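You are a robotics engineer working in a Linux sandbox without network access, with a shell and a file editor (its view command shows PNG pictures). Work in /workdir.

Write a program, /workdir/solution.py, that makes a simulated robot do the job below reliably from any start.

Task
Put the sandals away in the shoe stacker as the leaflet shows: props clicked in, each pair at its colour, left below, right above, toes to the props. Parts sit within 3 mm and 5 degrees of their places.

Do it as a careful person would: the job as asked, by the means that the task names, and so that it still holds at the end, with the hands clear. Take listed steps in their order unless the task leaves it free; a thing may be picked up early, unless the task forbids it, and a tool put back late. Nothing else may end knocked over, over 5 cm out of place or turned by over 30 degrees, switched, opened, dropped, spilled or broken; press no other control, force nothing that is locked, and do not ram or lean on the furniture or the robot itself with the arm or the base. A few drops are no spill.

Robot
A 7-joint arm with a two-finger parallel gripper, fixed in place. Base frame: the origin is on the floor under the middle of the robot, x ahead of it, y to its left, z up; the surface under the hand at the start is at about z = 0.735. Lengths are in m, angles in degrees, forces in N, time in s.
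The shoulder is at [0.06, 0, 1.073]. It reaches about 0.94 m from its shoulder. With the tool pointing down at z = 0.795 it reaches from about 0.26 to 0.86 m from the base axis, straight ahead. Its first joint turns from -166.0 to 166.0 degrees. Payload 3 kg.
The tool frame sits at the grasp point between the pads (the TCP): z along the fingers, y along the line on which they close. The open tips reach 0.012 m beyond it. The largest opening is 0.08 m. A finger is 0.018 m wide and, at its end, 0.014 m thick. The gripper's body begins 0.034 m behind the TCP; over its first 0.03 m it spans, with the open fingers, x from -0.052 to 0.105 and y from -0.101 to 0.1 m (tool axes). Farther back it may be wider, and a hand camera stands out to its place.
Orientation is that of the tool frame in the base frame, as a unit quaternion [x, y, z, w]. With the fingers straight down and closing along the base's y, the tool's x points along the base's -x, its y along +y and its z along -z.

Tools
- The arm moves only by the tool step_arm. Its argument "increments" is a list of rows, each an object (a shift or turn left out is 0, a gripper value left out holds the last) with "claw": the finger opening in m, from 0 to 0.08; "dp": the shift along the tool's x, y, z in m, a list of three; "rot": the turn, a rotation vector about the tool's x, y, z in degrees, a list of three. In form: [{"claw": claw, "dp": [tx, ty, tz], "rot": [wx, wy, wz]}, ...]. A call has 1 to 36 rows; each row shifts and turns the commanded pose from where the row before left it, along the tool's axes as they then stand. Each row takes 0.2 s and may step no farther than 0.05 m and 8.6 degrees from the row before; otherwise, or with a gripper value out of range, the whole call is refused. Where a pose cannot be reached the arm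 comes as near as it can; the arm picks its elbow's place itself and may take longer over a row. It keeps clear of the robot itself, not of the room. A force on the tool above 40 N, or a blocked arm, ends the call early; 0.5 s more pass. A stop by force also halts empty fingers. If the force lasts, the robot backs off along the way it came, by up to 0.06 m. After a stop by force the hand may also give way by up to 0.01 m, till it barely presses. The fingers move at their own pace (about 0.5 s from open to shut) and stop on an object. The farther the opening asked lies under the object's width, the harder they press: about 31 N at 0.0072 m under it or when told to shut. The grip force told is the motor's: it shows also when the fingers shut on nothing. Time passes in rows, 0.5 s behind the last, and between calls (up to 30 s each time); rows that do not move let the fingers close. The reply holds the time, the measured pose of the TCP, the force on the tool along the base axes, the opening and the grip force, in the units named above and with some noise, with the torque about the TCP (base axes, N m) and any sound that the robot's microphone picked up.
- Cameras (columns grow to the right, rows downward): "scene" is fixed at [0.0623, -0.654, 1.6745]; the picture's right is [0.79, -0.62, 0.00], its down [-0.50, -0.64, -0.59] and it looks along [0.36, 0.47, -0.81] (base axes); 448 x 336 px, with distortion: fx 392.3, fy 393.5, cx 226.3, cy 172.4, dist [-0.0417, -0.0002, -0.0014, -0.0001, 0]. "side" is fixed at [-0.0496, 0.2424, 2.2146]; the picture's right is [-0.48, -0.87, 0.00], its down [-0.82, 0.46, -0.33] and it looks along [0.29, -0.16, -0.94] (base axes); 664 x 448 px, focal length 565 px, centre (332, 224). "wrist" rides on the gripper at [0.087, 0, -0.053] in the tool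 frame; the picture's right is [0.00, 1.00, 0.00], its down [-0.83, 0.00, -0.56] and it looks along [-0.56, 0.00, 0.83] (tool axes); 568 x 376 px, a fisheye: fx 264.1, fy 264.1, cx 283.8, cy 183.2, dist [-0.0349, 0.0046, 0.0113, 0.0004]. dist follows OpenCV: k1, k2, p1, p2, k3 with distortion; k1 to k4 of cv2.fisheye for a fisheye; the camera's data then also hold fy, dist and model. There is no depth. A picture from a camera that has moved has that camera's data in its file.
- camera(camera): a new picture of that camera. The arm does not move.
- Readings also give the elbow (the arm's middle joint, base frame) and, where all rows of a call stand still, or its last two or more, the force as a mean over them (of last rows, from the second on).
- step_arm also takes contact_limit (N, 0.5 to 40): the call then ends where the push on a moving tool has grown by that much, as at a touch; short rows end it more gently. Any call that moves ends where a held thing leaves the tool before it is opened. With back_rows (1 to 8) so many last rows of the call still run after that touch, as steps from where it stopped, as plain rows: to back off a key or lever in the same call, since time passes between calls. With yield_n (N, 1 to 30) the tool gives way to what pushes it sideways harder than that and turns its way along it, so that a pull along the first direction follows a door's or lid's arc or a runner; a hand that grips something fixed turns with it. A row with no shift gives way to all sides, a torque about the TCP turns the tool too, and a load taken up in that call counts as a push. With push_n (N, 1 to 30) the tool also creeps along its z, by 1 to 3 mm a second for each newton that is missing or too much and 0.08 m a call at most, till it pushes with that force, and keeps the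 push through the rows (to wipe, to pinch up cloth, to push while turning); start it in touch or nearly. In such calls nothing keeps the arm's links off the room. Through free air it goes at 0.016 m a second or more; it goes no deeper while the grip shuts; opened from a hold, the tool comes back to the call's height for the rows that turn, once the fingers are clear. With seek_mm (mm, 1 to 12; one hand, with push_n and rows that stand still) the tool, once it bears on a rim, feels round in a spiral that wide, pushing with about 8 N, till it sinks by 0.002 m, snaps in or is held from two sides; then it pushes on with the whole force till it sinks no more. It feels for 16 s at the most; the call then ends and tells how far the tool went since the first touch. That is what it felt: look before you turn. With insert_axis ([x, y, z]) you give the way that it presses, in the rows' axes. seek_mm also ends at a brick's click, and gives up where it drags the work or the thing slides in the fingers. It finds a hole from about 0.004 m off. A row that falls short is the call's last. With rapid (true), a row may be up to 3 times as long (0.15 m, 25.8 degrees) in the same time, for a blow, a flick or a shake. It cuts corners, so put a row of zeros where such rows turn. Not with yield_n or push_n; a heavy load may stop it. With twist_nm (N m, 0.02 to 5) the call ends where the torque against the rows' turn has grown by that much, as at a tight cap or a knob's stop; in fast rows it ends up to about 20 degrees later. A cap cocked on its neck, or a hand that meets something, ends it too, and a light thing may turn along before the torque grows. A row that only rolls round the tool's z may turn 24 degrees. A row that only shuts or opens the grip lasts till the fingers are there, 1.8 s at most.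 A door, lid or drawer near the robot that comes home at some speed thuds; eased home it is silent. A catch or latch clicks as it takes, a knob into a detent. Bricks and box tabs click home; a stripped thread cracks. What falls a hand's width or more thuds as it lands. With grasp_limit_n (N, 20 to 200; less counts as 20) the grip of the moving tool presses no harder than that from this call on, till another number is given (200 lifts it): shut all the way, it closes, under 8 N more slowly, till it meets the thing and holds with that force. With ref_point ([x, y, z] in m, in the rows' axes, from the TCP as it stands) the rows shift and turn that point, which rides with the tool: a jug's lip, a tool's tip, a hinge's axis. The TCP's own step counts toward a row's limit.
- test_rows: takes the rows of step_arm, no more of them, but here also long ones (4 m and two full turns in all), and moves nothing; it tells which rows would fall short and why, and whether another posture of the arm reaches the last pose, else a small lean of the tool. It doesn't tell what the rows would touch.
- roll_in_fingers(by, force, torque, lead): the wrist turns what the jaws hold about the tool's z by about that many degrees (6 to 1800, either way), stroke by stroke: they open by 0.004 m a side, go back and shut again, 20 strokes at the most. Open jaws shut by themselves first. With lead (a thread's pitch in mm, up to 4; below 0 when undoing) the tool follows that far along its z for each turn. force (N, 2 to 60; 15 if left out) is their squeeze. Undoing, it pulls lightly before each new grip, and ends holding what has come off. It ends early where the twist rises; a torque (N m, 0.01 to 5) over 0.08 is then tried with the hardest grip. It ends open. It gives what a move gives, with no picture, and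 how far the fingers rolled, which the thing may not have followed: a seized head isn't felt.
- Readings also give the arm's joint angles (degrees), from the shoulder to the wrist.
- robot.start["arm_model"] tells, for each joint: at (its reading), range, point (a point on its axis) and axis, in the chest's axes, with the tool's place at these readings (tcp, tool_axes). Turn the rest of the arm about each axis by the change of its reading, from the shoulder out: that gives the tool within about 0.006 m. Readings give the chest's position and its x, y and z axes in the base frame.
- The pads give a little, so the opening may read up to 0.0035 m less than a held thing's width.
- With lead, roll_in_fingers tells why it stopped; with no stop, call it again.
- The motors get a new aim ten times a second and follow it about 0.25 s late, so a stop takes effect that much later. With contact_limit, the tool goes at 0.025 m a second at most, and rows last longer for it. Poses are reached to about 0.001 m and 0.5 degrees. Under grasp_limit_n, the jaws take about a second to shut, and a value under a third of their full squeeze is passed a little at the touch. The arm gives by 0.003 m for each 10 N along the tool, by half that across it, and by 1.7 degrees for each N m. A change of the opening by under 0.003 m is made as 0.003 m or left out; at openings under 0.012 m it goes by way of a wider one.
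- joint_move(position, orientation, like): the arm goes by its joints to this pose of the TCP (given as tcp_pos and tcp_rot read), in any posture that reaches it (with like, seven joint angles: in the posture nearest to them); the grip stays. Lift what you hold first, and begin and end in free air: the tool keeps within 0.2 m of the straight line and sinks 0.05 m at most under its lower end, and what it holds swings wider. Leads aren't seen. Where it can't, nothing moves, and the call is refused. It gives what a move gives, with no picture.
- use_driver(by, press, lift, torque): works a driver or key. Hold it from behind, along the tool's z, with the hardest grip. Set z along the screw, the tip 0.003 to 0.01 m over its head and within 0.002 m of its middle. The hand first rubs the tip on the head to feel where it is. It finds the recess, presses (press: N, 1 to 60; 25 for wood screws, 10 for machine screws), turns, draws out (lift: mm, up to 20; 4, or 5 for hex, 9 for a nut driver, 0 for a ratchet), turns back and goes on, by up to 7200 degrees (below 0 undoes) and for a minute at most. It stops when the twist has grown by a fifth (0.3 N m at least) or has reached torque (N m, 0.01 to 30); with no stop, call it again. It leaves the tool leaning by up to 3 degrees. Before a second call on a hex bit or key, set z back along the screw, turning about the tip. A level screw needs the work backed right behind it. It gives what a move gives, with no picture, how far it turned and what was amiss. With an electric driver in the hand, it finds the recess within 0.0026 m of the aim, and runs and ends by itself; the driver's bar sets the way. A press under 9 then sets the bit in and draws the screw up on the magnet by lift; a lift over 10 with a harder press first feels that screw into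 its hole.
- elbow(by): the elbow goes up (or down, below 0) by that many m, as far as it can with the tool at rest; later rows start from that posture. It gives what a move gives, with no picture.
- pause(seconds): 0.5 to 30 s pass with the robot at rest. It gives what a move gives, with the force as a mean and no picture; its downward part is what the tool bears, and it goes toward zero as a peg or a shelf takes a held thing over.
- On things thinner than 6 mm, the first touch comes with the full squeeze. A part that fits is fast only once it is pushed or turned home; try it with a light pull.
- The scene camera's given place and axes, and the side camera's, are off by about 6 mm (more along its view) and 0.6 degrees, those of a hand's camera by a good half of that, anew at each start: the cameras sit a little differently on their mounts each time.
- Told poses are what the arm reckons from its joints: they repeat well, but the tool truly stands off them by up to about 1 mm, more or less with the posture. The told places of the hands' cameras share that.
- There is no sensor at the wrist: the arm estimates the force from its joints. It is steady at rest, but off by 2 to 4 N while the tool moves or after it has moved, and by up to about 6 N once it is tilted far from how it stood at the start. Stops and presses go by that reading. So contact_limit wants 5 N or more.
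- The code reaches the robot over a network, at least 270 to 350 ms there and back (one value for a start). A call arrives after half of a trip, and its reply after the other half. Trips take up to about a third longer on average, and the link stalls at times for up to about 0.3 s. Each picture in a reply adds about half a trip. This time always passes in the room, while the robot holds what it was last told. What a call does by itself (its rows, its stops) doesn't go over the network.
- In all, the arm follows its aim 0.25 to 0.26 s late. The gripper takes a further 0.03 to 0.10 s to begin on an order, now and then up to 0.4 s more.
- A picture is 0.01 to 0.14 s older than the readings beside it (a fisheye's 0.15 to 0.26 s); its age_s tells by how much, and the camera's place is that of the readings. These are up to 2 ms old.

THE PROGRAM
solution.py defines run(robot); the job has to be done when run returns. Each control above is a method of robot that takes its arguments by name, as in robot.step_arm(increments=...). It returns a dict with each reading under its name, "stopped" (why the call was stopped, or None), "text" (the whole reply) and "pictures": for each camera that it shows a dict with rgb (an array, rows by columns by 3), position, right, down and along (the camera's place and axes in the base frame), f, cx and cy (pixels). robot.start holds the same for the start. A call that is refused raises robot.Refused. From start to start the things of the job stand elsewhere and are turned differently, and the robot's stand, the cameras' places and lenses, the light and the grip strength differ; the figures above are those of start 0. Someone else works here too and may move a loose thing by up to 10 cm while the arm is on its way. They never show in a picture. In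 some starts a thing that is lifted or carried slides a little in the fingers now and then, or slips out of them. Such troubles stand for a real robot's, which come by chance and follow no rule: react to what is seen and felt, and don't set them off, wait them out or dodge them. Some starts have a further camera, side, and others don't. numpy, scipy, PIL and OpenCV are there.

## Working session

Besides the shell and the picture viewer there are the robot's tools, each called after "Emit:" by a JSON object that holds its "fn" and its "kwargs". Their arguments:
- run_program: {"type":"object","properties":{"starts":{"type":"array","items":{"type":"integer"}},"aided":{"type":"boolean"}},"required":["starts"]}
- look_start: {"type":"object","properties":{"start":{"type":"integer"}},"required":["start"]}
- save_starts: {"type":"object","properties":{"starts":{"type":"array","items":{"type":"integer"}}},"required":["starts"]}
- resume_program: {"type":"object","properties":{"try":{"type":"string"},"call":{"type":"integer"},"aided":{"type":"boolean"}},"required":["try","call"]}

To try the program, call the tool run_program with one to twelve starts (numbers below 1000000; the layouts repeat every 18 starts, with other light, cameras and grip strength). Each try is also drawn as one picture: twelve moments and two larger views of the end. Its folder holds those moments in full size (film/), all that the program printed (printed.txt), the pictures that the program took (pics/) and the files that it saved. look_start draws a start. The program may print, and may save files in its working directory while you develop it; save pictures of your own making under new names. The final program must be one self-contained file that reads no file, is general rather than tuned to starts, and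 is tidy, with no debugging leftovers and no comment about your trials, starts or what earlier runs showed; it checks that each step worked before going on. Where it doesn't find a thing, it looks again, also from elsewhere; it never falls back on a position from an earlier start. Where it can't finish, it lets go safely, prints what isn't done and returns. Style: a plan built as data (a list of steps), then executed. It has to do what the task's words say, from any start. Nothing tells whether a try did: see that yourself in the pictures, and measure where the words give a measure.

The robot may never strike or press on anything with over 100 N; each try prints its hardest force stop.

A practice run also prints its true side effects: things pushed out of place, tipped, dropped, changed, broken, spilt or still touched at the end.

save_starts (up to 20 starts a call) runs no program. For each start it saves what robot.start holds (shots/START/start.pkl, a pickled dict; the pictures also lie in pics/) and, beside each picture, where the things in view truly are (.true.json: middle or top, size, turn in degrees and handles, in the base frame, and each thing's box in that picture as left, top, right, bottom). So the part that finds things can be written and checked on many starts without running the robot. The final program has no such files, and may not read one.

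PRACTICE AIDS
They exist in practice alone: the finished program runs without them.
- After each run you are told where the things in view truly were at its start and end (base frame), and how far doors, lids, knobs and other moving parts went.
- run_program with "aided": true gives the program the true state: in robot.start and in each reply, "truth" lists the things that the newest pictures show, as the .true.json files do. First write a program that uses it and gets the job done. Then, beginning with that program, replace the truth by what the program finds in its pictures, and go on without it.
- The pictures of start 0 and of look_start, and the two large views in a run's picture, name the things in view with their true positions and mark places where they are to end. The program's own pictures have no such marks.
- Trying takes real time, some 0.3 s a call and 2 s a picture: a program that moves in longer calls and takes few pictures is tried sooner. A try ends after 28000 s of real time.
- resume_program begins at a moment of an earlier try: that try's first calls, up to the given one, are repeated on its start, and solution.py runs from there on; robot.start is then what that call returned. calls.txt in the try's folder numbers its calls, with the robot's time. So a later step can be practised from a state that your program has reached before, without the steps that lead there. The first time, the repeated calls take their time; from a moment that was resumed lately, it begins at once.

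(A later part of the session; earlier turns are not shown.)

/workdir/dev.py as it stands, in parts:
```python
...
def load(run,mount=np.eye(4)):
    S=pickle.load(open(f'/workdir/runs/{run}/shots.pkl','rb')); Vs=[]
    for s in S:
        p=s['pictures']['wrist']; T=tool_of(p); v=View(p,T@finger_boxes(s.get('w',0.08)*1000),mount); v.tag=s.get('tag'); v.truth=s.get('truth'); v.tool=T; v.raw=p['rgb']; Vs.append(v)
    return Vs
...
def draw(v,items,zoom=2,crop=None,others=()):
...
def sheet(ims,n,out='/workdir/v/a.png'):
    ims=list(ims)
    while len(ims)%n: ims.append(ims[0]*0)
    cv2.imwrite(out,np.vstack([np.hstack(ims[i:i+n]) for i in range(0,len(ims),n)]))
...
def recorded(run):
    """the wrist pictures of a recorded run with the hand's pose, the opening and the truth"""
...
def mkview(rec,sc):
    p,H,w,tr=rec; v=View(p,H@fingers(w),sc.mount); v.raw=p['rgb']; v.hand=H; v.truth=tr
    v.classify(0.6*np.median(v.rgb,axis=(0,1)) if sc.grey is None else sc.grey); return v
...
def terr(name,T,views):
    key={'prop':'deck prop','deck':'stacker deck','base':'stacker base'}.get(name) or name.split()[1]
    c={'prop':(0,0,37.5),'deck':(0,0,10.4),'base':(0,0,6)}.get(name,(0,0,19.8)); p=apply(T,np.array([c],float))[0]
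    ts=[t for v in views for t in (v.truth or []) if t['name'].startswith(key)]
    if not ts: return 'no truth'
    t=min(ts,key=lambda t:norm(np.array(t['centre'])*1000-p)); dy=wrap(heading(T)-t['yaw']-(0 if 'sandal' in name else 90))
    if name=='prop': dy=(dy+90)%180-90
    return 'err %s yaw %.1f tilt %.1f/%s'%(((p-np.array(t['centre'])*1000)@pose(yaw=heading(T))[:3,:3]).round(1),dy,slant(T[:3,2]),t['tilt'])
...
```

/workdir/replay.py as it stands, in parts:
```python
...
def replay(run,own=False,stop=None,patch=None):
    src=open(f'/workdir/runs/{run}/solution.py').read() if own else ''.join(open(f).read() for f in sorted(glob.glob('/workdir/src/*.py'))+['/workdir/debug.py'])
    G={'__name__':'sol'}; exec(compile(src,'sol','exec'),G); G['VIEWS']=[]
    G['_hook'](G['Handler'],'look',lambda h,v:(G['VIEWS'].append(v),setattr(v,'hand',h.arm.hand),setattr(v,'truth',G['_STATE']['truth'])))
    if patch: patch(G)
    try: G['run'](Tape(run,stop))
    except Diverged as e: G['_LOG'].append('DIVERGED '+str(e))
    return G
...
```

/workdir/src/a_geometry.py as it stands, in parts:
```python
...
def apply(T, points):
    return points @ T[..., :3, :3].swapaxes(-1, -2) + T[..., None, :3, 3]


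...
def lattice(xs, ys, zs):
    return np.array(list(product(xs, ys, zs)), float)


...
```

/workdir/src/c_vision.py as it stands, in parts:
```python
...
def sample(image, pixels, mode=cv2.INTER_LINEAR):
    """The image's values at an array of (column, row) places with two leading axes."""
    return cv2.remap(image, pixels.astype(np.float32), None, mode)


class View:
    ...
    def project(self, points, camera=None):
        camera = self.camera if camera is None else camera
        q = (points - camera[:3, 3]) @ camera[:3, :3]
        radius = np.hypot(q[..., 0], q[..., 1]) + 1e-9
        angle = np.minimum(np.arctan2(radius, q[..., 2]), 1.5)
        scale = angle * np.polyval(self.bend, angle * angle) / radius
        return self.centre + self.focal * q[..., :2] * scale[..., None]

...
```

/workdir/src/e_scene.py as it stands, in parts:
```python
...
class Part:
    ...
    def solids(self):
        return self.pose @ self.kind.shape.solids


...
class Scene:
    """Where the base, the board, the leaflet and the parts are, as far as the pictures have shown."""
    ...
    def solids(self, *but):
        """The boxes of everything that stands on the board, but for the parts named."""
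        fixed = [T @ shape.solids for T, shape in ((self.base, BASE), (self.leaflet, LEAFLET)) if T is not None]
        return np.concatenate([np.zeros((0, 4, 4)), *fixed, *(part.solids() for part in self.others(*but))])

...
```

```bash
cd /workdir; grep -v "       \|test:" runs/010_start0/log.txt | cut -c1-190 | awk 'NR>20' | grep -v "sight.*moved.*\] $" | head -120
```

```text
[ 53 p14  99.8] search True 12 14.5s
[ 53 p14  99.8] STEP prop yellow
[ 53 p14  99.8]  approach prop [-176.7 -135.6  -15.1  -91.     0.     0.3] grip [ 0.  0. 52. -0.  0.  0.] 80 strain 1.0
[ 57 p15 123.5]    sight prop share 0.83 n 173 merit 0.83 moved [ 0.2  0.   0.2 -0.1 -0.   0.4] err [0.6 1.1 0.5] yaw 0.4 tilt 0.2/0
[ 57 p15 123.5]    sight prop share 0.85 n 160 merit 0.75 moved [0.2 0.  0.3 0.1 0.2 0.3] err [1.6 0.9 0.1] yaw -0.1 tilt 0.1/0
[ 57 p15 123.5]    sight deck share 1.00 n 70 merit 0.84 moved [ 0.  -0.1  0.2 -0.  -0.2  0.1] err [0.6 0.9 0.8] yaw 0.0 tilt 0.1/0
[ 57 p15 123.5]    sight deck share 0.98 n 226 merit 0.95 moved [ 0.4 -0.1  0.3 -0.  -0.2  0.2] err [ 1.  -1.1  0.5] yaw 0.1 tilt 0.4/0
[ 61 p15 131.5]  picked [-0.6  0.4 -0.5 -0.  -0.1  0.3] w 69.7 f 30.7 [ 21.   8. -36. 169.  48.   6.  27.]
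[ 64 p16 138.2]    load True [-0.7  0.6 -1.2  0.4 -0.1  0. ] fits 1 first 0.93 n 73 best 0.93 err [ 0.8 -1.   0.4] yaw -0.0 tilt 0.4/0
[ 64 p16 138.2]    base (array([ 0. , -0. ,  0.1,  0. , -0.1,  0. ]), 'err [-0.1 -1.   1. ] yaw 0.0 tilt 0.1/0') share 0.99 n 470
[ 66 p17 140.1]    load True [-0.9  0.7 -1.3  0.5 -0.4  0.2] fits 1 first 0.95 n 72 best 0.95 err [ 1.8 -0.5  0.4] yaw -0.1 tilt 0.7/0
[ 66 p17 140.1]    base (array([ 0.1,  0.1,  0.1, -0. , -0.1,  0.1]), 'err [ 0.  -0.9  1. ] yaw 0.0 tilt 0.1/0') share 0.98 n 423
[ 72 p17 147.3]    settled in 6 [-0.06, -0.67, -0.27, 0.17, 0.33, -0.23]
[ 72 p17 147.3]  lined up [ 0.  -0.5 18.7  0.2  0.3 -0.2] [ 50.  34. -48. 127.  45.  38. -32.]
[ 74 p17 153.0]    >> step_arm ['heard: snap'] F [-6.3, -0.9, 23.2]
[ 74 p17 153.0]  click True True [ 0.3 -0.1 -0.2 -0.2 -0.2 -0.1]
[ 78 p18 157.8]    base (array([ 0.1, -0.1,  0.1, -0. , -0.1,  0. ]), 'err [ 0.2 -1.   1. ] yaw 0.0 tilt 0.1/0') share 0.94 n 627
[ 78 p18 157.8]    sight prop share 0.76 n 150 merit 0.73 moved [-0.1 -0.1 -0.4 -0.2  0.1 -0.5] err [ 1.2 -0.9 -0.1] yaw -0.5 tilt 0.3/0
[ 78 p18 157.8]  INSPECT prop yellow True [ 0.  0.  0.  0.  0. -0.]
[ 78 p18 157.8] STEP prop red
[ 78 p18 157.8]  approach prop [-178.4  211.8  -14.2   89.5    0.1   -0.3] grip [ 0.  0. 58. -0.  0.  0.] 80 strain 0.1
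[ 79 p18 160.0] REGROUP [ 59.2  24.3 -58.6 133.3  34.8  38.6 -25.5]
[ 84 p19 172.7]    sight prop share 0.71 n 173 merit 0.76 moved [ 1.   0.8 -0.4  0.3 -0.7 -0.1] err [-0.7 -0.9  0.8] yaw -0.5 tilt 0.8/0
[ 84 p19 172.7]    sight deck share 0.92 n 94 merit 0.81 moved [-0.2 -0.3 -0.1  0.  -0.1  0. ] err [0.4 0.6 0.5] yaw -0.0 tilt 0.2/0
[ 84 p19 172.7]    sight deck share 0.98 n 253 merit 0.97 moved [-0.2  0.1 -0.3 -0.4  0.2  0.1] err [ 0.4 -1.   0.6] yaw 0.1 tilt 0.3/0
[ 88 p19 180.5]  picked [ 0.2 -0.1  0.5  0.4  0.  -0.1] w 69.7 f 31.0 [ 24.   6.  12. 168.  -3.   7. -50.]
[ 91 p20 185.8]    load True [-2.   0.4  0.6  0.5 -0.7 -0.5] fits 1 first 0.96 n 104 best 0.96 err [ 1.3 -0.2 -0.4] yaw -0.3 tilt 0.5/0
[ 91 p20 185.8]    base (array([-0. ,  0.2, -0.9,  0. ,  0.1,  0. ]), 'err [ 0.1 -0.8  0. ] yaw 0.0 tilt 0.1/0') share 0.94 n 563
[ 93 p21 187.6]    load True [-2.3  1.   0.6  0.4 -0.7 -0.5] fits 1 first 0.91 n 104 best 0.91 err [ 1.  -0.8  0.2] yaw -0.3 tilt 0.2/0
[ 93 p21 187.6]    base (array([-0. ,  0. , -0.4, -0. , -0. ,  0. ]), 'err [ 0.1 -0.8  0.5] yaw 0.0 tilt 0.1/0') share 0.89 n 492
[ 93 p21 187.6]    settled in 0 [-0.03, 0.06, 0.16, -0.13, 0.2, -0.3]
[ 93 p21 187.6]  lined up [ 0.2  0.2 19.2 -0.1  0.2 -0.3] [  9.  22.   1. 129.  -0.  29.  11.]
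[ 95 p21 194.0]    >> step_arm ['heard: snap'] F [-5.6, -3.1, 24.6]
[ 95 p21 194.0]  click True True [ 1.  -0.3 -0.7 -0.1 -0.3  0.2]
[ 99 p22 198.7]    base (array([ 0.3, -0.9, -0.6, -0.2,  0. , -0. ]), 'err [ 0.4 -0.7  0.3] yaw -0.2 tilt 0.1/0') share 0.89 n 733
[ 99 p22 198.7]    sight prop share 0.76 n 150 merit 0.78 moved [-0.  -0.2 -0.2 -0.2  0.2  0.2] err [ 0.7 -1.  -0.5] yaw 0.1 tilt 0.3/0
[ 99 p22 198.7]  INSPECT prop red True [ 0.  0.  0.  0.  0. -0.]
[ 99 p22 198.7] STEP prop blue
[ 99 p22 198.7]  approach prop [-178.9 -210.3  -15.5  -90.2    0.3   -0.2] grip [ 0.  0. 58. -0.  0.  0.] 80 strain 0.1
[103 p23 205.5]    sight prop share 0.85 n 173 merit 0.84 moved [-0.5  0.3  0.1  0.3  0.2  0.5] err [ 1.  1. -0.] yaw 0.1 tilt 0.1/0
[103 p23 205.5]    sight deck share 0.99 n 253 merit 0.98 moved [ 0.4  0.6  0.3  0.1 -0.2  0.3] err [ 1.1 -0.4  0.5] yaw 0.2 tilt 0.3/0
[107 p23 213.3]  picked [-0.6  0.   0.1 -0.2  0.3  0. ] w 69.7 f 31.0 [-21.   7. -16. 165.  14.   8.  39.]
[110 p24 218.6]    load True [-0.9  0.6 -1.1  0.2  0.4 -0.1] fits 1 first 0.91 n 100 best 0.91 err [ 1.7 -0.7  0.2] yaw -0.2 tilt 0.7/1
[110 p24 218.6]    base (array([-0.4,  0.2, -0. ,  0. , -0. ,  0. ]), 'err [-0.1 -0.5  0.9] yaw -0.1 tilt 0.1/0') share 0.83 n 633
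[112 p25 220.6]    load True [-1.1  0.8 -0.9  0.1  0.  -0.2] fits 1 first 0.93 n 102 best 0.93 err [ 1.8 -1.1  0.7] yaw -0.1 tilt 0.3/0
[112 p25 220.6]    base (array([-0. ,  0.1, -0.1,  0. , -0.1,  0.1]), 'err [-0.1 -0.4  0.8] yaw -0.1 tilt 0.1/0') share 0.86 n 506
[112 p25 220.6]    settled in 0 [0.05, -0.48, -0.39, 0.13, 0.12, 0.01]
[112 p25 220.6]  lined up [ 0.  -0.4 18.6  0.1  0.1  0. ] [ -5.  23.  -6. 127.   6.  30. -15.]
[113 p25 224.2]    >> step_arm ['stopped in row 10: the force on the tool changed by as much as was asked; the commanded pose now lies on the r'] F [2.2, -0.9, -0.3]
[114 p25 227.1]    >> step_arm ['heard: snap'] F [-8.5, 0.2, 26.0]
[114 p25 227.1]  click True True [ 0.8  0.  -0.5  0.1 -0.1  0.1]
[118 p26 232.1]    base (array([ 0.2, -0.3,  0.1, -0. , -0.1,  0.1]), 'err [ 0.1 -0.7  1. ] yaw -0.2 tilt 0.2/0') share 0.83 n 846
[118 p26 232.1]    sight prop share 0.79 n 150 merit 0.73 moved [-0.5 -0.1 -0.1 -0.1  0.7 -0.5] err [ 0.8 -1.  -0. ] yaw -0.7 tilt 0.8/0
[118 p26 232.1]  INSPECT prop blue True [-0.  0.  0.  0.  0.  0.]
[118 p26 232.1] STEP left yellow sandal yellow
[118 p26 232.1]  approach left yellow sandal [-164.1  409.6  -15.3  -97.1    0.2   -0.8] grip [-54.    2.6  15.1 180.  -12.   -0. ] 68 strain 3.4
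[122 p27 241.4]    sight left yellow sandal share 1.00 n 103 merit 0.91 moved [-0.4 -0.6 -0.2  0.1  0.6 -0.3] err [ 1.4  0.  -0.7] yaw 0.4 tilt 0.8/0
[126 p27 249.2]  picked [-0.4 -0.7 -0.7 -0.   0.2 -0.1] w 36.7 f 6.9 [ 39.  36.  19. 119. -25.  40.  -6.]
[129 p28 256.1]    load True [-5.6 -2.   6.6  0.  11.6 -0.9] fits 43 first 0.47 n 52 best 0.69 err [ -3.4  -1.2 -19. ] yaw 2.0 tilt 11.4/1
[129 p28 256.1]    base (array([-1.2,  0.3,  0.1,  0.3,  0.1,  0.2]), 'err [-1.2 -0.4  1. ] yaw 0.2 tilt 0.2/0') share 0.98 n 326
[131 p29 258.5]    load True [-3.  -2.1  4.8 -0.4  9.4 -0.3] fits 43 first 0.63 n 51 best 0.77 err [  1.5  -1.1 -15.2] yaw 1.8 tilt 2.3/12
[131 p29 258.5]    base (array([ 1.4, -0.1,  0.2, -0.4, -0.1, -0.1]), 'err [ 0.3 -0.5  1.1] yaw -0.2 tilt 0.1/0') share 0.98 n 401
[133 p30 260.8]    load True [-3.5 -2.1  4.8 -0.3 10.2 -0.4] fits 43 first 0.72 n 50 best 0.72 err [ -0.3  -1.9 -15.6] yaw 2.0 tilt 0.9/10
[133 p30 260.8]    base (array([-0.3, -0.2, -0.4, -0. , -0. , -0.1]), 'err [-0.1 -0.6  0.5] yaw -0.2 tilt 0.1/0') share 1.00 n 337
[135 p30 264.1]    settled in 2 [-0.45, -0.24, 0.19, -0.13, -0.13, 0.22]
[135 p30 264.1]  lined up [-4.2 -0.3  9.5 -0.1 -0.1  0.2] [ -17.   22.   19.  166.   13.  -29. -193.]
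[136 p30 265.8]  lowered True [ 0.7 -0.3 -1.7  0.1 -0.2 -0.2]
[140 p31 269.7]    base (array([ 0.1,  0.3, -0.1,  0. , -0.1, -0.1]), 'err [ 0.  -0.3  0.9] yaw -0.2 tilt 0.1/0') share 0.92 n 655
[140 p31 269.7]    sight left yellow sandal share 1.00 n 106 merit 0.90 moved [ 6.2  0.3 -0.3 -0.   0.2 -2.4] err [ 1.4 -1.   0.4] yaw 0.4 tilt 0.3/0
[140 p31 269.7]  INSPECT left yellow sandal yellow False [ 6.2  0.3 -0.3 -0.   0.2 -2.4]
[140 p31 269.7] STEP left yellow sandal yellow
[140 p31 269.7]  approach left yellow sandal [ 6.2  0.3 -0.3 -2.4 -0.2 -0. ] grip [-22.    2.6  13.5  -0.    0.    0. ] 68 strain 0.0
[144 p32 280.4]    sight left yellow sandal share 0.82 n 93 merit 0.79 moved [ 1.  -0.7  0.5 -0.1 -1.1  0.1] err [ 1.9 -1.7  0.9] yaw 0.4 tilt 1.0/0
[148 p32 287.8]  picked [ 0.2  0.1 -0.1  0.1  0.2  0.4] w 37.3 f 7.9 [ 80.  58. -67. 142.  87.  51. -53.]
[151 p33 291.6]    load True [-7.  -0.2  3.3  0.3 18.1  0.7] fits 43 first 0.30 n 25 best 0.86 err [ 8.2 -0.4  5.6] yaw 0.1 tilt 17.8/1
[151 p33 291.6]    base (array([ 0.6, -0.4,  0.4,  0. ,  0.1,  0. ]), 'err [ 0.6 -0.8  1.3] yaw -0.2 tilt 0.1/0') share 0.96 n 391
[153 p34 294.1]    load True [-6.9 -0.1  3.   0.6 17.8  0.7] fits 1 first 0.89 n 25 best 0.89 err [ 9.1 -0.4  3.1] yaw -0.3 tilt 0.2/18
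[153 p34 294.1]    base (array([-0. , -0.2,  0.9, -0. ,  0.1,  0. ]), 'err [ 0.6 -1.   1.8] yaw -0.2 tilt 0.1/0') share 0.95 n 352
[155 p35 295.9]    load True [-1.2 -0.4  9.7  0.5 26.6  1. ] fits 43 first 0.25 n 25 best 0.89 err [ 3.9 -1.4 -1.5] yaw -1.1 tilt 8.8/9
[155 p35 295.9]    base (array([ 0. ,  0.2,  0.3, -0. ,  0.1,  0. ]), 'err [ 0.6 -0.7  1.3] yaw -0.2 tilt 0.1/0') share 0.96 n 321
[155 p35 295.9] TROUBLE <run_path>.Trouble: the left yellow sandal has shifted too far in the fingers [468.4  -8.1 785.3   0.8 -17.7   0.6] w 37.0
[156 p35 299.8]    >> step_arm ['stopped in row 5: the force on the tool changed by as much as was asked; the commanded pose now lies on the ro'] F [0.4, -0.1, 0.4]
[158 p35 303.7] SURVEY
[176 p41 332.9]    base (array([-0.3, -0.2,  0.1,  0. , -0.1,  0. ]), 'err [ 0.3 -1.   1. ] yaw -0.2 tilt 0.1/0') share 0.83 n 6212
[176 p41 332.9] search True 12 2.3s
[176 p41 332.9] STEP left yellow sandal yellow
[176 p41 332.9]  approach left yellow sandal [-8.3 -0.2  0.5  0.8  0.2 -1.4] grip [-22.    2.6  13.5  -0.    0.    0. ] 68 strain 0.0
[177 p41 339.1] REGROUP [ 41.2  36.2 -82.7 115.6  20.5  77.9 -53.1]
[182 p42 351.7]    sight left yellow sandal share 0.82 n 93 merit 0.73 moved [ 0.5  0.2 -0.6  0.3 -0.5  0.2] err [ 1.2 -0.6  0.6] yaw -0.3 tilt 1.3/0
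[186 p42 359.6]  picked [ 0.6 -0.1  1.2  0.3  0.1  0.1] w 36.7 f 8.8 [ -2.  19.   0. 153.  -6.   8.   4.]
[189 p43 363.6]    load True [-6.5 -1.4 10.7  0.7 11.6 -1. ] fits 43 first 0.38 n 26 best 0.87 err [ 9.4  1.8 -3.5] yaw 1.8 tilt 11.6/2
[189 p43 363.6]    base (array([-0. ,  0.4,  0.1,  0. ,  0.1,  0.1]), 'err [ 0.3 -0.6  1. ] yaw -0.2 tilt 0.1/0') share 0.97 n 391
[191 p44 365.8]    load True [-7.  -1.4 10.7  1.  12.6 -1.1] fits 1 first 0.91 n 37 best 0.91 err [ 8.6  1.7 -5.1] yaw 1.8 tilt 1.0/11
[191 p44 365.8]    base (array([ 0. ,  0. ,  0.2, -0. ,  0.1,  0.1]), 'err [ 0.3 -0.6  1.1] yaw -0.2 tilt 0.1/0') share 0.98 n 373
[193 p45 367.8]    load True [-6.2 -1.7 10.8  1.2 13.  -1.2] fits 1 first 0.93 n 38 best 0.93 err [ 8.5  1.5 -4.6] yaw 1.8 tilt 0.8/12
[193 p45 367.8]    base (array([-0. , -0.1, -0.1, -0. ,  0.1,  0.1]), 'err [ 0.3 -0.7  0.8] yaw -0.2 tilt 0.1/0') share 0.97 n 339
[194 p45 369.4]    settled in 1 [-0.33, 0.29, -0.16, -0.04, -0.17, 0.03]
[194 p45 369.4]  lined up [-2.6  0.5  9.6 -0.  -0.2  0. ] [ -5.  17.   3. 145.   0.  31.  -1.]
[195 p45 371.1]  lowered True [ 0.   0.3 -1.7 -0.  -0.2  0. ]
[199 p46 375.0]    base (array([-0.2,  0. , -0. , -0. , -0. ,  0.1]), 'err [ 0.1 -0.7  0.9] yaw -0.2 tilt 0.1/0') share 0.84 n 506
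[199 p46 375.0]    sight left yellow sandal share 0.88 n 100 merit 0.70 moved [-8.1 -1.8 -0.2  0.  -0.6 -1.3] err [ 1.8 -1.4  0.5] yaw 0.5 tilt 0.6/0
[199 p46 375.0]  INSPECT left yellow sandal yellow False [-8.1 -1.8 -0.2  0.  -0.6 -1.3]
[199 p46 375.0] STEP left yellow sandal yellow
[199 p46 375.0]  approach left yellow sandal [-8.1 -1.8 -0.2 -1.3  0.6  0. ] grip [-22.    2.6  13.5  -0.    0.    0. ] 68 strain 0.0
[203 p47 379.4]    sight left yellow sandal share 0.79 n 93 merit 0.67 moved [ 0.5  0.2  0.2 -0.1 -0.2  0. ] err [ 2.3 -1.2  0.7] yaw 0.5 tilt 0.7/0
[207 p47 386.6]  picked [ 0.4 -0.3 -0.3  0.1  0.  -0.5] w 37.3 f 8.1 [ -3.  19.   1. 153.  -3.   8.   3.]
[210 p48 390.4]    load True [-5.4  0.2  2.5  0.4 27.1 -0.6] fits 43 first 0.19 n 26 best 0.83 err [ 3.8 -0.2  9.6] yaw 0.1 tilt 27.1/2
[210 p48 390.4]    base (array([0.2, 0. , 0.2, 0. , 0.1, 0.1]), 'err [ 0.3 -0.7  1.1] yaw -0.2 tilt 0.1/0') share 0.96 n 394
[210 p48 390.4] TROUBLE <run_path>.Trouble: the left yellow sandal has shifted too far in the fingers [475.1  -6.6 800.7  -0.3   0.   -0.1] w 37.0
[211 p48 395.2]    >> step_arm ['stopped in row 10: the force on the tool changed by as much as was asked; the commanded pose now lies on the r'] F [1.0, -1.4, 0.1]
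[213 p48 399.1] SURVEY
[231 p54 428.4]    base (array([-0.1,  0. , -0.2,  0. , -0.1,  0.1]), 'err [ 0.2 -0.7  0.7] yaw -0.2 tilt 0.1/0') share 0.83 n 6264
[231 p54 428.4] search True 12 2.4s
[231 p54 428.4] STEP left yellow sandal yellow
[231 p54 428.4]  approach left yellow sandal [-1.2  0.   0.1  0.4  0.8 -0.2] grip [-22.    2.6  13.5  -0.    0.    0. ] 68 strain 0.0
[235 p55 439.2]    sight left yellow sandal share 0.81 n 93 merit 0.69 moved [ 0.7 -0.1 -0.2 -0.2 -0.1  0.1] err [ 2.5 -0.6  0.6] yaw 0.3 tilt 1.0/0
[238 p56 442.1]    base (array([ 0.1,  0.1,  0.1, -0. ,  0. ,  0.1]), 'err [ 0.3 -0.6  1. ] yaw -0.2 tilt 0.1/0') share 0.95 n 532
[238 p56 442.1]    sight left yellow sandal share 0.81 n 93 merit 0.71 moved [-0.8 -0.1 -0.3 -0.1 -0.7  0.5] err [ 2.3 -0.7  0.5] yaw 0.3 tilt 0.7/0
[238 p56 442.1]  INSPECT left yellow sandal yellow True [-0.8 -0.1 -0.3 -0.1 -0.7  0.5]
[238 p56 442.1] STEP left red sandal red
```

```bash
cd /workdir; cat t13.py; sed -n 1,200p dev.py; cat replay.py
```

```text
from dev import *
run=sys.argv[1]; R=recorded(run); ims=[]
for k in sys.argv[2:]:
    ims.append(R[int(k)-1][0]['rgb'][::-1,::-1,::-1].copy()); cv2.putText(ims[-1],k,(5,20),0,0.7,(0,255,0),2)
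sheet(ims,3 if len(ims)>4 else 2)
import pickle,time,sys,glob,os
src=''.join(open(f).read() for f in sorted(glob.glob('/workdir/src/*.py')))
exec(compile(src,'sol','exec'),globals())
np.set_printoptions(precision=2,suppress=True,linewidth=200)
FLIP=np.diag([-1.,1,-1,1])
def finger_boxes(w):
    h=w/2
    return boxes(*[b for s in (-1,1) for b in ((-10,10,s*(h-2),s*(h+15),-13,13),(-12,12,s*(h+4),s*(h+36),-36,-8))])
def tool_of(pic):
    C=np.eye(4); C[:3,:3]=Rotation.from_matrix(np.array([pic['right'],pic['down'],pic['along']]).T).as_matrix(); C[:3,3]=np.array(pic['position'])*1000
    M=np.eye(4); M[:3,:3]=Rotation.from_matrix(np.array([[0,1,0],[-0.829,0,-0.559],[-0.559,0,0.829]]).T).as_matrix(); M[:3,3]=87,0,-53
    return C@inv(M)
def load(run,mount=np.eye(4)):
    S=pickle.load(open(f'/workdir/runs/{run}/shots.pkl','rb')); Vs=[]
    for s in S:
        p=s['pictures']['wrist']; T=tool_of(p); v=View(p,T@finger_boxes(s.get('w',0.08)*1000),mount); v.tag=s.get('tag'); v.truth=s.get('truth'); v.tool=T; v.raw=p['rgb']; Vs.append(v)
    return Vs
def truth_pose(t):
    yaw=t['yaw']+(90 if 'sandal' not in t['name'] else 0)
    z=757.5 if t['name']=='stacker base' else t['foot_top_z'][0]*1000
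    return pose(t['centre'][0]*1000,t['centre'][1]*1000,z,yaw)
def draw(v,items,zoom=2,crop=None,others=()):
    im=cv2.resize(v.raw[...,::-1],None,fx=zoom,fy=zoom,interpolation=cv2.INTER_CUBIC); im=(im*(0.75+0.25*cv2.resize(v.free,None,fx=zoom,fy=zoom)[...,None])).astype(np.uint8); allp=[]
    sol=np.array([b for sh,T in items for b in T@sh.solids]+list(others))
    for sh,T in items:
        P=apply(T,sh.edges[:,:3]); uv=v.project(P[v.sees_edges(placed(sh.edges,T),sol)]); allp.append(uv)
        for a in (uv+0.5)*zoom-0.5: cv2.circle(im,tuple(np.round(a).astype(int)),1 if zoom>1 else 0,(0,255,0),-1)
    if crop:
        c=allp[0].mean(0) if len(allp[0]) else np.array([284,188]); o=np.clip((c-crop).astype(int),0,[568-2*crop[0],376-2*crop[1]])*zoom
        im=im[o[1]:o[1]+2*crop[1]*zoom,o[0]:o[0]+2*crop[0]*zoom]
    return im[::-1,::-1].copy()
def sheet(ims,n,out='/workdir/v/a.png'):
    ims=list(ims)
    while len(ims)%n: ims.append(ims[0]*0)
    cv2.imwrite(out,np.vstack([np.hstack(ims[i:i+n]) for i in range(0,len(ims),n)]))
def calibrate_dev(Vs,B,use=None):
    marks=lattice((-100,0,100),(-130,0,130),(0,)); obs=[]
    for v in (Vs if use is None else [Vs[i] for i in use]):
        T,share,n=fit(BASE,B,[v],(8,8,5,1,1,2),reaches=(12,8,5,3,3,2,2))
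        if share>0.6 and n>250: obs.append((v,v.project(apply(T,marks)),v.sees(apply(T,marks))))
    def res(x):
        P=apply(B@pose(*x[6:]),marks); M=nudge(x[:6])
        return np.concatenate([(v.project(P,v.told@M)-q)[ok].ravel() for v,q,ok in obs]+[x[:3]/4,x[3:6]/0.4,[(B[2,3]+x[8]-757.5)/0.3]])
    r=least_squares(res,np.zeros(10),loss='soft_l1',f_scale=0.5); x=r.x
    for v in Vs: v.camera=v.told@nudge(x[:6])
    return B@pose(*x[6:]),x,len(obs),np.median(abs(r.fun))
def six(T): return np.r_[T[:3,3],heading(T),np.degrees(np.arcsin(np.clip(T[2,0],-1,1))),np.degrees(np.arcsin(np.clip(T[2,1],-1,1)))].round(1)
def recorded(run):
    """the wrist pictures of a recorded run with the hand's pose, the opening and the truth"""
    out=[]; last=None
    for n,kw,r in pickle.load(open(f'/workdir/runs/{run}/tape.pkl','rb')):
        if isinstance(r,str): continue
        if 'tcp_pos' in r: last=r
        if n=='camera':
            p=r['pictures']['wrist']; p=dict(p,rgb=cv2.imdecode(np.frombuffer(p['rgb'],np.uint8),1))
            T=np.eye(4); T[:3]=np.c_[Rotation.from_quat(last['tcp_rot']).as_matrix(),np.array(last['tcp_pos'])*1000]
            out.append((p,T@TO_TOOL,last['grip_width']*1000,r.get('truth')))
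    return out
def mkview(rec,sc):
    p,H,w,tr=rec; v=View(p,H@fingers(w),sc.mount); v.raw=p['rgb']; v.hand=H; v.truth=tr
    v.classify(0.6*np.median(v.rgb,axis=(0,1)) if sc.grey is None else sc.grey); return v
def first_survey(R,n0=1):
    sc=Scene(); v=mkview(R[n0-1],sc); ov=OVERVIEWS[n0-1]
    assert sc.find_base([v],ov@pose(pitch=20)@pose(z=BAY_Z-1060),(330,520))
    V=[mkview(r,sc) for r in R[n0:n0+6]]
    assert sc.calibrate(V) and sc.read_colours(V); sc.sight_base(V); assert sc.find_board_and_leaflet(V)
    return sc,V
def terr(name,T,views):
    key={'prop':'deck prop','deck':'stacker deck','base':'stacker base'}.get(name) or name.split()[1]
    c={'prop':(0,0,37.5),'deck':(0,0,10.4),'base':(0,0,6)}.get(name,(0,0,19.8)); p=apply(T,np.array([c],float))[0]
    ts=[t for v in views for t in (v.truth or []) if t['name'].startswith(key)]
    if not ts: return 'no truth'
    t=min(ts,key=lambda t:norm(np.array(t['centre'])*1000-p)); dy=wrap(heading(T)-t['yaw']-(0 if 'sandal' in name else 90))
    if name=='prop': dy=(dy+90)%180-90
    return 'err %s yaw %.1f tilt %.1f/%s'%(((p-np.array(t['centre'])*1000)@pose(yaw=heading(T))[:3,:3]).round(1),dy,slant(T[:3,2]),t['tilt'])
def show_parts(sc,V):
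    for p in sc.parts:
        if p.pose is None: print('  ',p.kind.name,'MISSING'); continue
        _,sh,n=sc.sight(p,p.pose,V,(1,1,1,1,1,1),False,(2,)); print('  ',p.kind.name,six(inv(sc.base)@p.pose),'share %.2f n %d merit %.2f'%(sh,n,merit(p.kind.shape,p.pose,sh,V)),terr(p.kind.name,p.pose,V))
"""replay.py RUN [own]: run the current (or the run's own) program on a recorded tape until it diverges"""
import pickle,sys,glob,numpy as np,cv2
class Diverged(BaseException): pass
class Tape:
    replay=True
    class Refused(Exception): pass
    def __init__(s,run,stop=None):
        s.tape=pickle.load(open(f'/workdir/runs/{run}/tape.pkl','rb')); s.i=0; s.start=s.unpack(s.tape[0][2]); s.stop=stop; s.pics=0
    def unpack(s,r):
        r=dict(r); r['pictures']={k:dict(p,rgb=cv2.imdecode(np.frombuffer(p['rgb'],np.uint8),1)) for k,p in r['pictures'].items()}; return r
    def __getattr__(s,name):
        def call(**kw):
            s.i+=1
            if s.stop is not None and s.pics>=s.stop and name!='test_rows': raise Diverged('stop')
            if s.i>=len(s.tape) or s.tape[s.i][0]!=name: raise Diverged(f'{s.i} {name} vs {s.tape[min(s.i,len(s.tape)-1)][0]}')
            r=s.tape[s.i][2]; s.pics+=name=='camera'
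            if isinstance(r,str): raise s.Refused(r)
            return s.unpack(r)
        return call
def replay(run,own=False,stop=None,patch=None):
    src=open(f'/workdir/runs/{run}/solution.py').read() if own else ''.join(open(f).read() for f in sorted(glob.glob('/workdir/src/*.py'))+['/workdir/debug.py'])
    G={'__name__':'sol'}; exec(compile(src,'sol','exec'),G); G['VIEWS']=[]
    G['_hook'](G['Handler'],'look',lambda h,v:(G['VIEWS'].append(v),setattr(v,'hand',h.arm.hand),setattr(v,'truth',G['_STATE']['truth'])))
    if patch: patch(G)
    try: G['run'](Tape(run,stop))
    except Diverged as e: G['_LOG'].append('DIVERGED '+str(e))
    return G
if __name__=='__main__':
    G=replay(sys.argv[1],len(sys.argv)>2); print('\n'.join(G['_LOG']))
```

```bash
cd /workdir; python3 t13.py 010_start0 28 32 33 43
```

```text
(no output)
```

View /workdir/v/a.png

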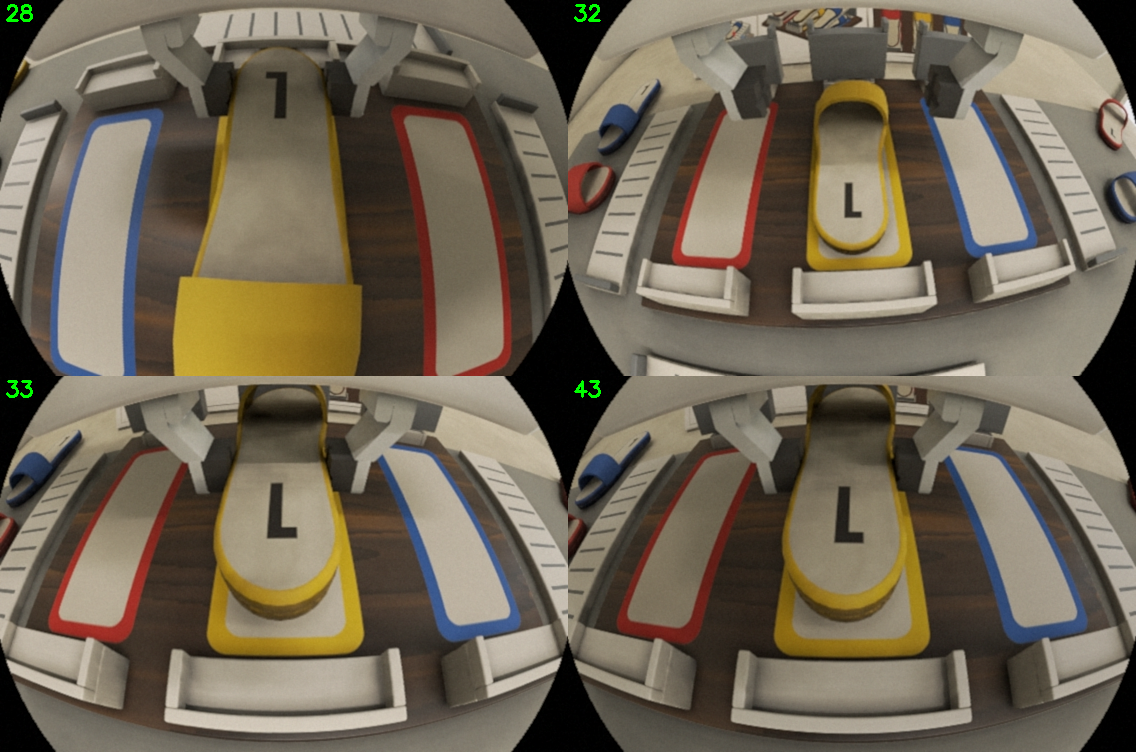

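```bash
cd /workdir; cat > t15.py <<'E'
"""collect in-hand sightings of a run: (view, hand, load before, kind name, others)"""
import sys,pickle,numpy as np,cv2
from replay import replay
def collect(run):
    items=[]
    def patch(G):
        def before(h,views):
            items.append(dict(view=views[0],hand=h.arm.hand.copy(),load=h.load.copy(),grip=h.grip,name=h.held.kind.name,others=h.scene.solids(h.held),pic=G['_STATE']['pic'],truth=G['_STATE']['truth'],w=h.arm.opening,mount=h.scene.mount,grey=h.scene.grey,base=h.scene.base))
        G['_hook'](G['Handler'],'sight_load',None,before)
    G=replay(run,True,patch=patch)
    for it in items: it.pop('view'); it['grip']=tuple(it['grip'])
    pickle.dump(items,open(f'/workdir/runs/{run}/loads.pkl','wb')); print(run,len(items),G['_LOG'][-1])
if __name__=='__main__':
    for r in sys.argv[1:]: collect(r)
E
(python3 t15.py 010_start0 > /tmp/a0 2>&1 &) ; python3 t15.py 010_start1 010_start8; sleep 5; cat /tmp/a0
```

```text
Looking again: the left yellow sandal is not where it was
Looking again: the left yellow sandal has shifted too far in the fingers
Looking again: the left yellow sandal has shifted too far in the fingers
Looking again: the left yellow sandal has shifted too far in the fingers
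Not done: the left yellow sandal in the yellow bay
Not done: the left red sandal in the red bay
Not done: the left blue sandal in the blue bay
Not done: the deck in the yellow bay
Not done: the deck in the red bay
Not done: the deck in the blue bay
Not done: the right yellow sandal in the yellow bay
Not done: the right red sandal in the red bay
Not done: the right blue sandal in the blue bay
calls 276 pics 69 time 487.2
010_start1 27 [276 p69 487.2] END cpu 50
Looking again: it slipped out of the fingers
Looking again: the left yellow sandal has shifted too far in the fingers
Looking again: the left yellow sandal has shifted too far in the fingers
Looking again: the left yellow sandal has shifted too far in the fingers
Looking again: it slipped out of the fingers
Not done: the left yellow sandal in the yellow bay
Not done: the left red sandal in the red bay
Not done: the left blue sandal in the blue bay
Not done: the deck in the yellow bay
Not done: the deck in the red bay
Not done: the deck in the blue bay
Not done: the right yellow sandal in the yellow bay
Not done: the right red sandal in the red bay
Not done: the right blue sandal in the blue bay
calls 313 pics 75 time 531.9
010_start8 27 [313 p75 531.9] END cpu 51
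Looking again: it slipped out of the fingers
Looking again: the left yellow sandal has shifted too far in the fingers
Looking again: the left yellow sandal has shifted too far in the fingers
Looking again: there is no room for the hand to put the left red sandal in
Looking again: the left red sandal has shifted too far in the fingers
Looking again: the left red sandal has shifted too far in the fingers
Not done: the left red sandal in the red bay
Not done: the left blue sandal in the blue bay
Not done: the deck in the yellow bay
Not done: the deck in the red bay
Not done: the deck in the blue bay
Not done: the right yellow sandal in the yellow bay
Not done: the right red sandal in the red bay
Not done: the right blue sandal in the blue bay
calls 429 pics 100 time 737.0
010_start0 34 [429 p100 737.0] END cpu 75
```

```bash
cd /workdir; cat > t16.py <<'E'
from dev import *
class SC: pass
def loads(run):
    R=recorded(run); L=pickle.load(open(f'/workdir/runs/{run}/loads.pkl','rb'))
    for it in L:
        sc=SC(); sc.mount=it['mount']; sc.grey=it['grey']; it['view']=mkview(R[it['pic']-1],sc); it['run']=run
        it['kind']=[p.kind for p in Scene().parts if p.kind.name==it['name']][0]
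    return L
if __name__=='__main__':
    L={it['pic']:it for it in loads(sys.argv[1])}
    sheet([draw(L[int(k)]['view'],[(L[int(k)]['kind'].shape,L[int(k)]['hand']@L[int(k)]['load'])],zoom=1,others=L[int(k)]['others']) for k in sys.argv[2:]],2)
    im=cv2.imread('v/a.png'); cv2.imwrite('v/a.png',cv2.resize(im,None,fx=1.3,fy=1.3))
E
python3 t16.py 010_start0 28 33 43 48
```

```text
(no output)
```

View /workdir/v/a.png

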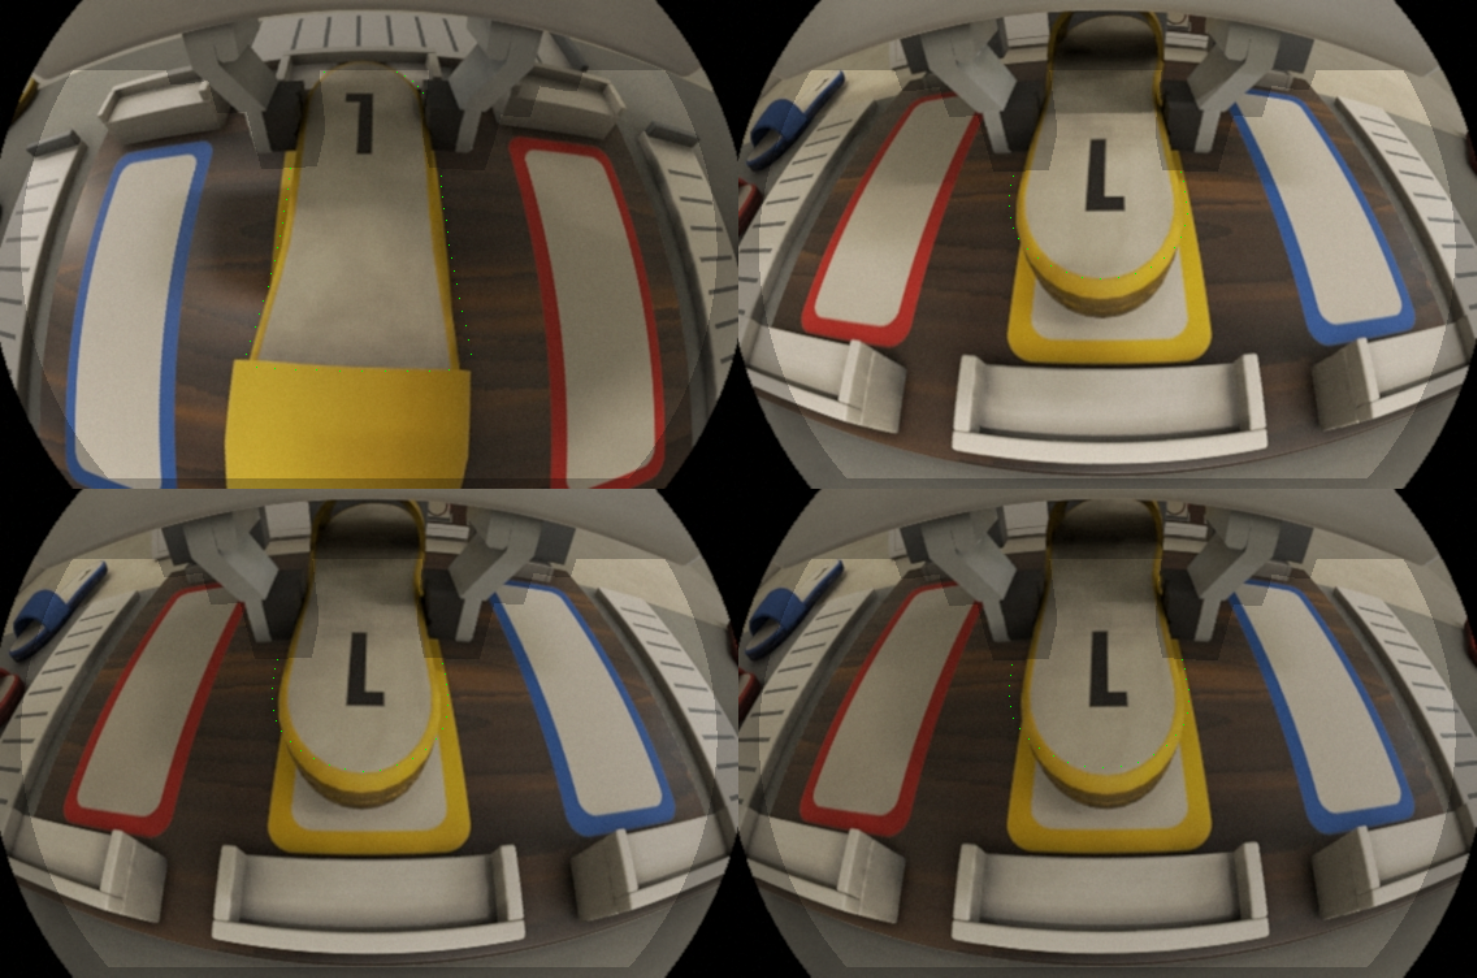

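```bash
cd /workdir; cat > t17.py <<'E'
from t16 import *
ims=[]
for run in ('010_start0','010_start1','010_start8'):
    L=loads(run); prev=None
    for it in L:
        if 'sandal' not in it['name']: continue
        first=prev is None or it['pic']!=prev+1; prev=it['pic']
        if not first: continue
        T=it['hand']@it['load']; v=it['view']
        g=lattice(np.arange(90,-90,-0.4),np.arange(36,-36,-0.4),(14.2,)).reshape(450,180,3)
        im=sample(v.raw[...,::-1].copy(),v.project(apply(T,g)))
        for p in it['kind'].shape.edges[:-20,:3]: cv2.circle(im,(int((36-p[1])/0.4),int((90-p[0])/0.4)),1,(0,255,0),-1)
        G=it['grip'][0]; cv2.circle(im,(int((36-G[1,3])/0.4),int((90-G[0,3])/0.4)),4,(0,0,255),-1)
        cv2.putText(im,'%s %d w%.1f'%(run[-1],it['pic'],it['w']),(2,15),0,0.5,(0,255,255),1)
        print(run,it['pic'],it['name'],six(G),it['w'],terr(it['name'],T,[v]))
        ims.append(im)
sheet(ims[:16],8)
E
python3 t17.py
```

```text
010_start0 28 left yellow sandal [-54.    2.6  15.1 180.  -12.   -0. ] 36.7 err [ 1.7 -0.6 -1.1] yaw 1.2 tilt 0.1/1
010_start0 33 left yellow sandal [-22.    2.6  13.5  -0.    0.    0. ] 37.0 err [ 3.3 -0.6  0.2] yaw 0.4 tilt 0.2/1
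010_start0 43 left yellow sandal [-22.    2.6  13.5  -0.    0.    0. ] 36.7 err [1.9 0.1 0.1] yaw 0.8 tilt 0.1/2
010_start0 48 left yellow sandal [-22.    2.6  13.5  -0.    0.    0. ] 37.0 err [2.7 0.1 0.4] yaw 0.1 tilt 0.3/2
010_start0 58 left red sandal [-22.    2.6  13.5  -0.    0.    0. ] 36.2 err [-1.4 -0.6  2.1] yaw -0.7 tilt 0.1/5
010_start0 66 left red sandal [-22.    2.6  13.5  -0.    0.    0. ] 37.0 err [ 2.3 -0.4  1.2] yaw 0.0 tilt 0.2/1
010_start0 71 left red sandal [-22.    2.6  13.5  -0.    0.    0. ] 37.0 err [ 2.7 -1.3  1.2] yaw 0.5 tilt 0.3/0
010_start0 76 left red sandal [-22.    2.6  13.5  -0.    0.    0. ] 37.3 err [ 2.8 -1.   0.8] yaw -0.2 tilt 0.1/0
010_start0 81 left red sandal [-22.    2.6  13.5  -0.    0.    0. ] 36.5 err [2.7 0.2 0.5] yaw 0.6 tilt 0.6/1
010_start0 86 left red sandal [-22.    2.6  13.5  -0.    0.    0. ] 37.0 err [ 0.9 -0.1 -0.4] yaw -1.3 tilt 0.3/6
010_start0 95 left red sandal [-22.    2.6  13.5  -0.    0.    0. ] 37.0 err [ 2.2 -0.4  0.1] yaw -0.3 tilt 0.1/1
010_start0 100 left red sandal [-22.    2.6  13.5  -0.    0.    0. ] 37.0 err [ 2.3  0.1 -0.5] yaw -0.1 tilt 0.1/3
010_start1 29 left yellow sandal [-54.    2.6  15.1 180.  -12.   -0. ] 37.0 err [ 0.1 -1.5 -0.2] yaw -0.2 tilt 0.3/2
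010_start1 40 left yellow sandal [-22.    2.6  13.5  -0.    0.    0. ] 36.7 err [ 1.7 -1.   0.7] yaw 0.6 tilt 0.2/3
010_start1 50 left yellow sandal [-22.    2.6  13.5  -0.    0.    0. ] 36.8 err [ 0.2 -0.7  0.5] yaw 1.3 tilt 0.3/1
010_start1 57 left yellow sandal [-22.    2.6  13.5  -0.    0.    0. ] 36.8 err [-0.2 -0.   0.5] yaw 1.4 tilt 0.2/1
010_start1 64 left yellow sandal [-22.    2.6  13.5  -0.    0.    0. ] 36.8 err [ 0.4 -0.5  0.5] yaw 1.4 tilt 0.1/1
010_start1 69 left yellow sandal [-22.    2.6  13.5  -0.    0.    0. ] 36.7 err [ 0.5 -0.4 -1.5] yaw 0.3 tilt 0.3/10
010_start8 23 left yellow sandal [-22.    2.6  13.5  -0.    0.    0. ] 32.099999999999994 err [-2.6  1.5  8.4] yaw 1.2 tilt 1.4/40
010_start8 31 left yellow sandal [-22.    2.6  13.5  -0.    0.    0. ] 36.900000000000006 err [ 1.  -0.5  3.8] yaw 0.4 tilt 0.1/22
010_start8 40 left yellow sandal [-22.    2.6  13.5  -0.    0.    0. ] 36.7 err [ 3.1 -0.4 -0.5] yaw 0.3 tilt 0.4/1
010_start8 45 left yellow sandal [-22.    2.6  13.5  -0.    0.    0. ] 36.6 err [ 1.7 -0.3  0.2] yaw 1.0 tilt 0.1/1
010_start8 55 left yellow sandal [-22.    2.6  13.5  -0.    0.    0. ] 36.900000000000006 err [-0.4  0.4  1.4] yaw -0.9 tilt 0.2/5
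010_start8 65 left yellow sandal [-22.    2.6  13.5  -0.    0.    0. ] 36.2 err [ 1.7  0.7 -0.1] yaw 0.9 tilt 0.2/2
010_start8 70 left yellow sandal [-22.    2.6  13.5  -0.    0.    0. ] 36.3 err [ 1.6  0.8 -0.4] yaw 0.0 tilt 0.4/1
010_start8 75 left yellow sandal [-22.    2.6  13.5  -0.    0.    0. ] 36.6 err [ 2.1 -0.9  0.5] yaw -0.0 tilt 0.3/1
```

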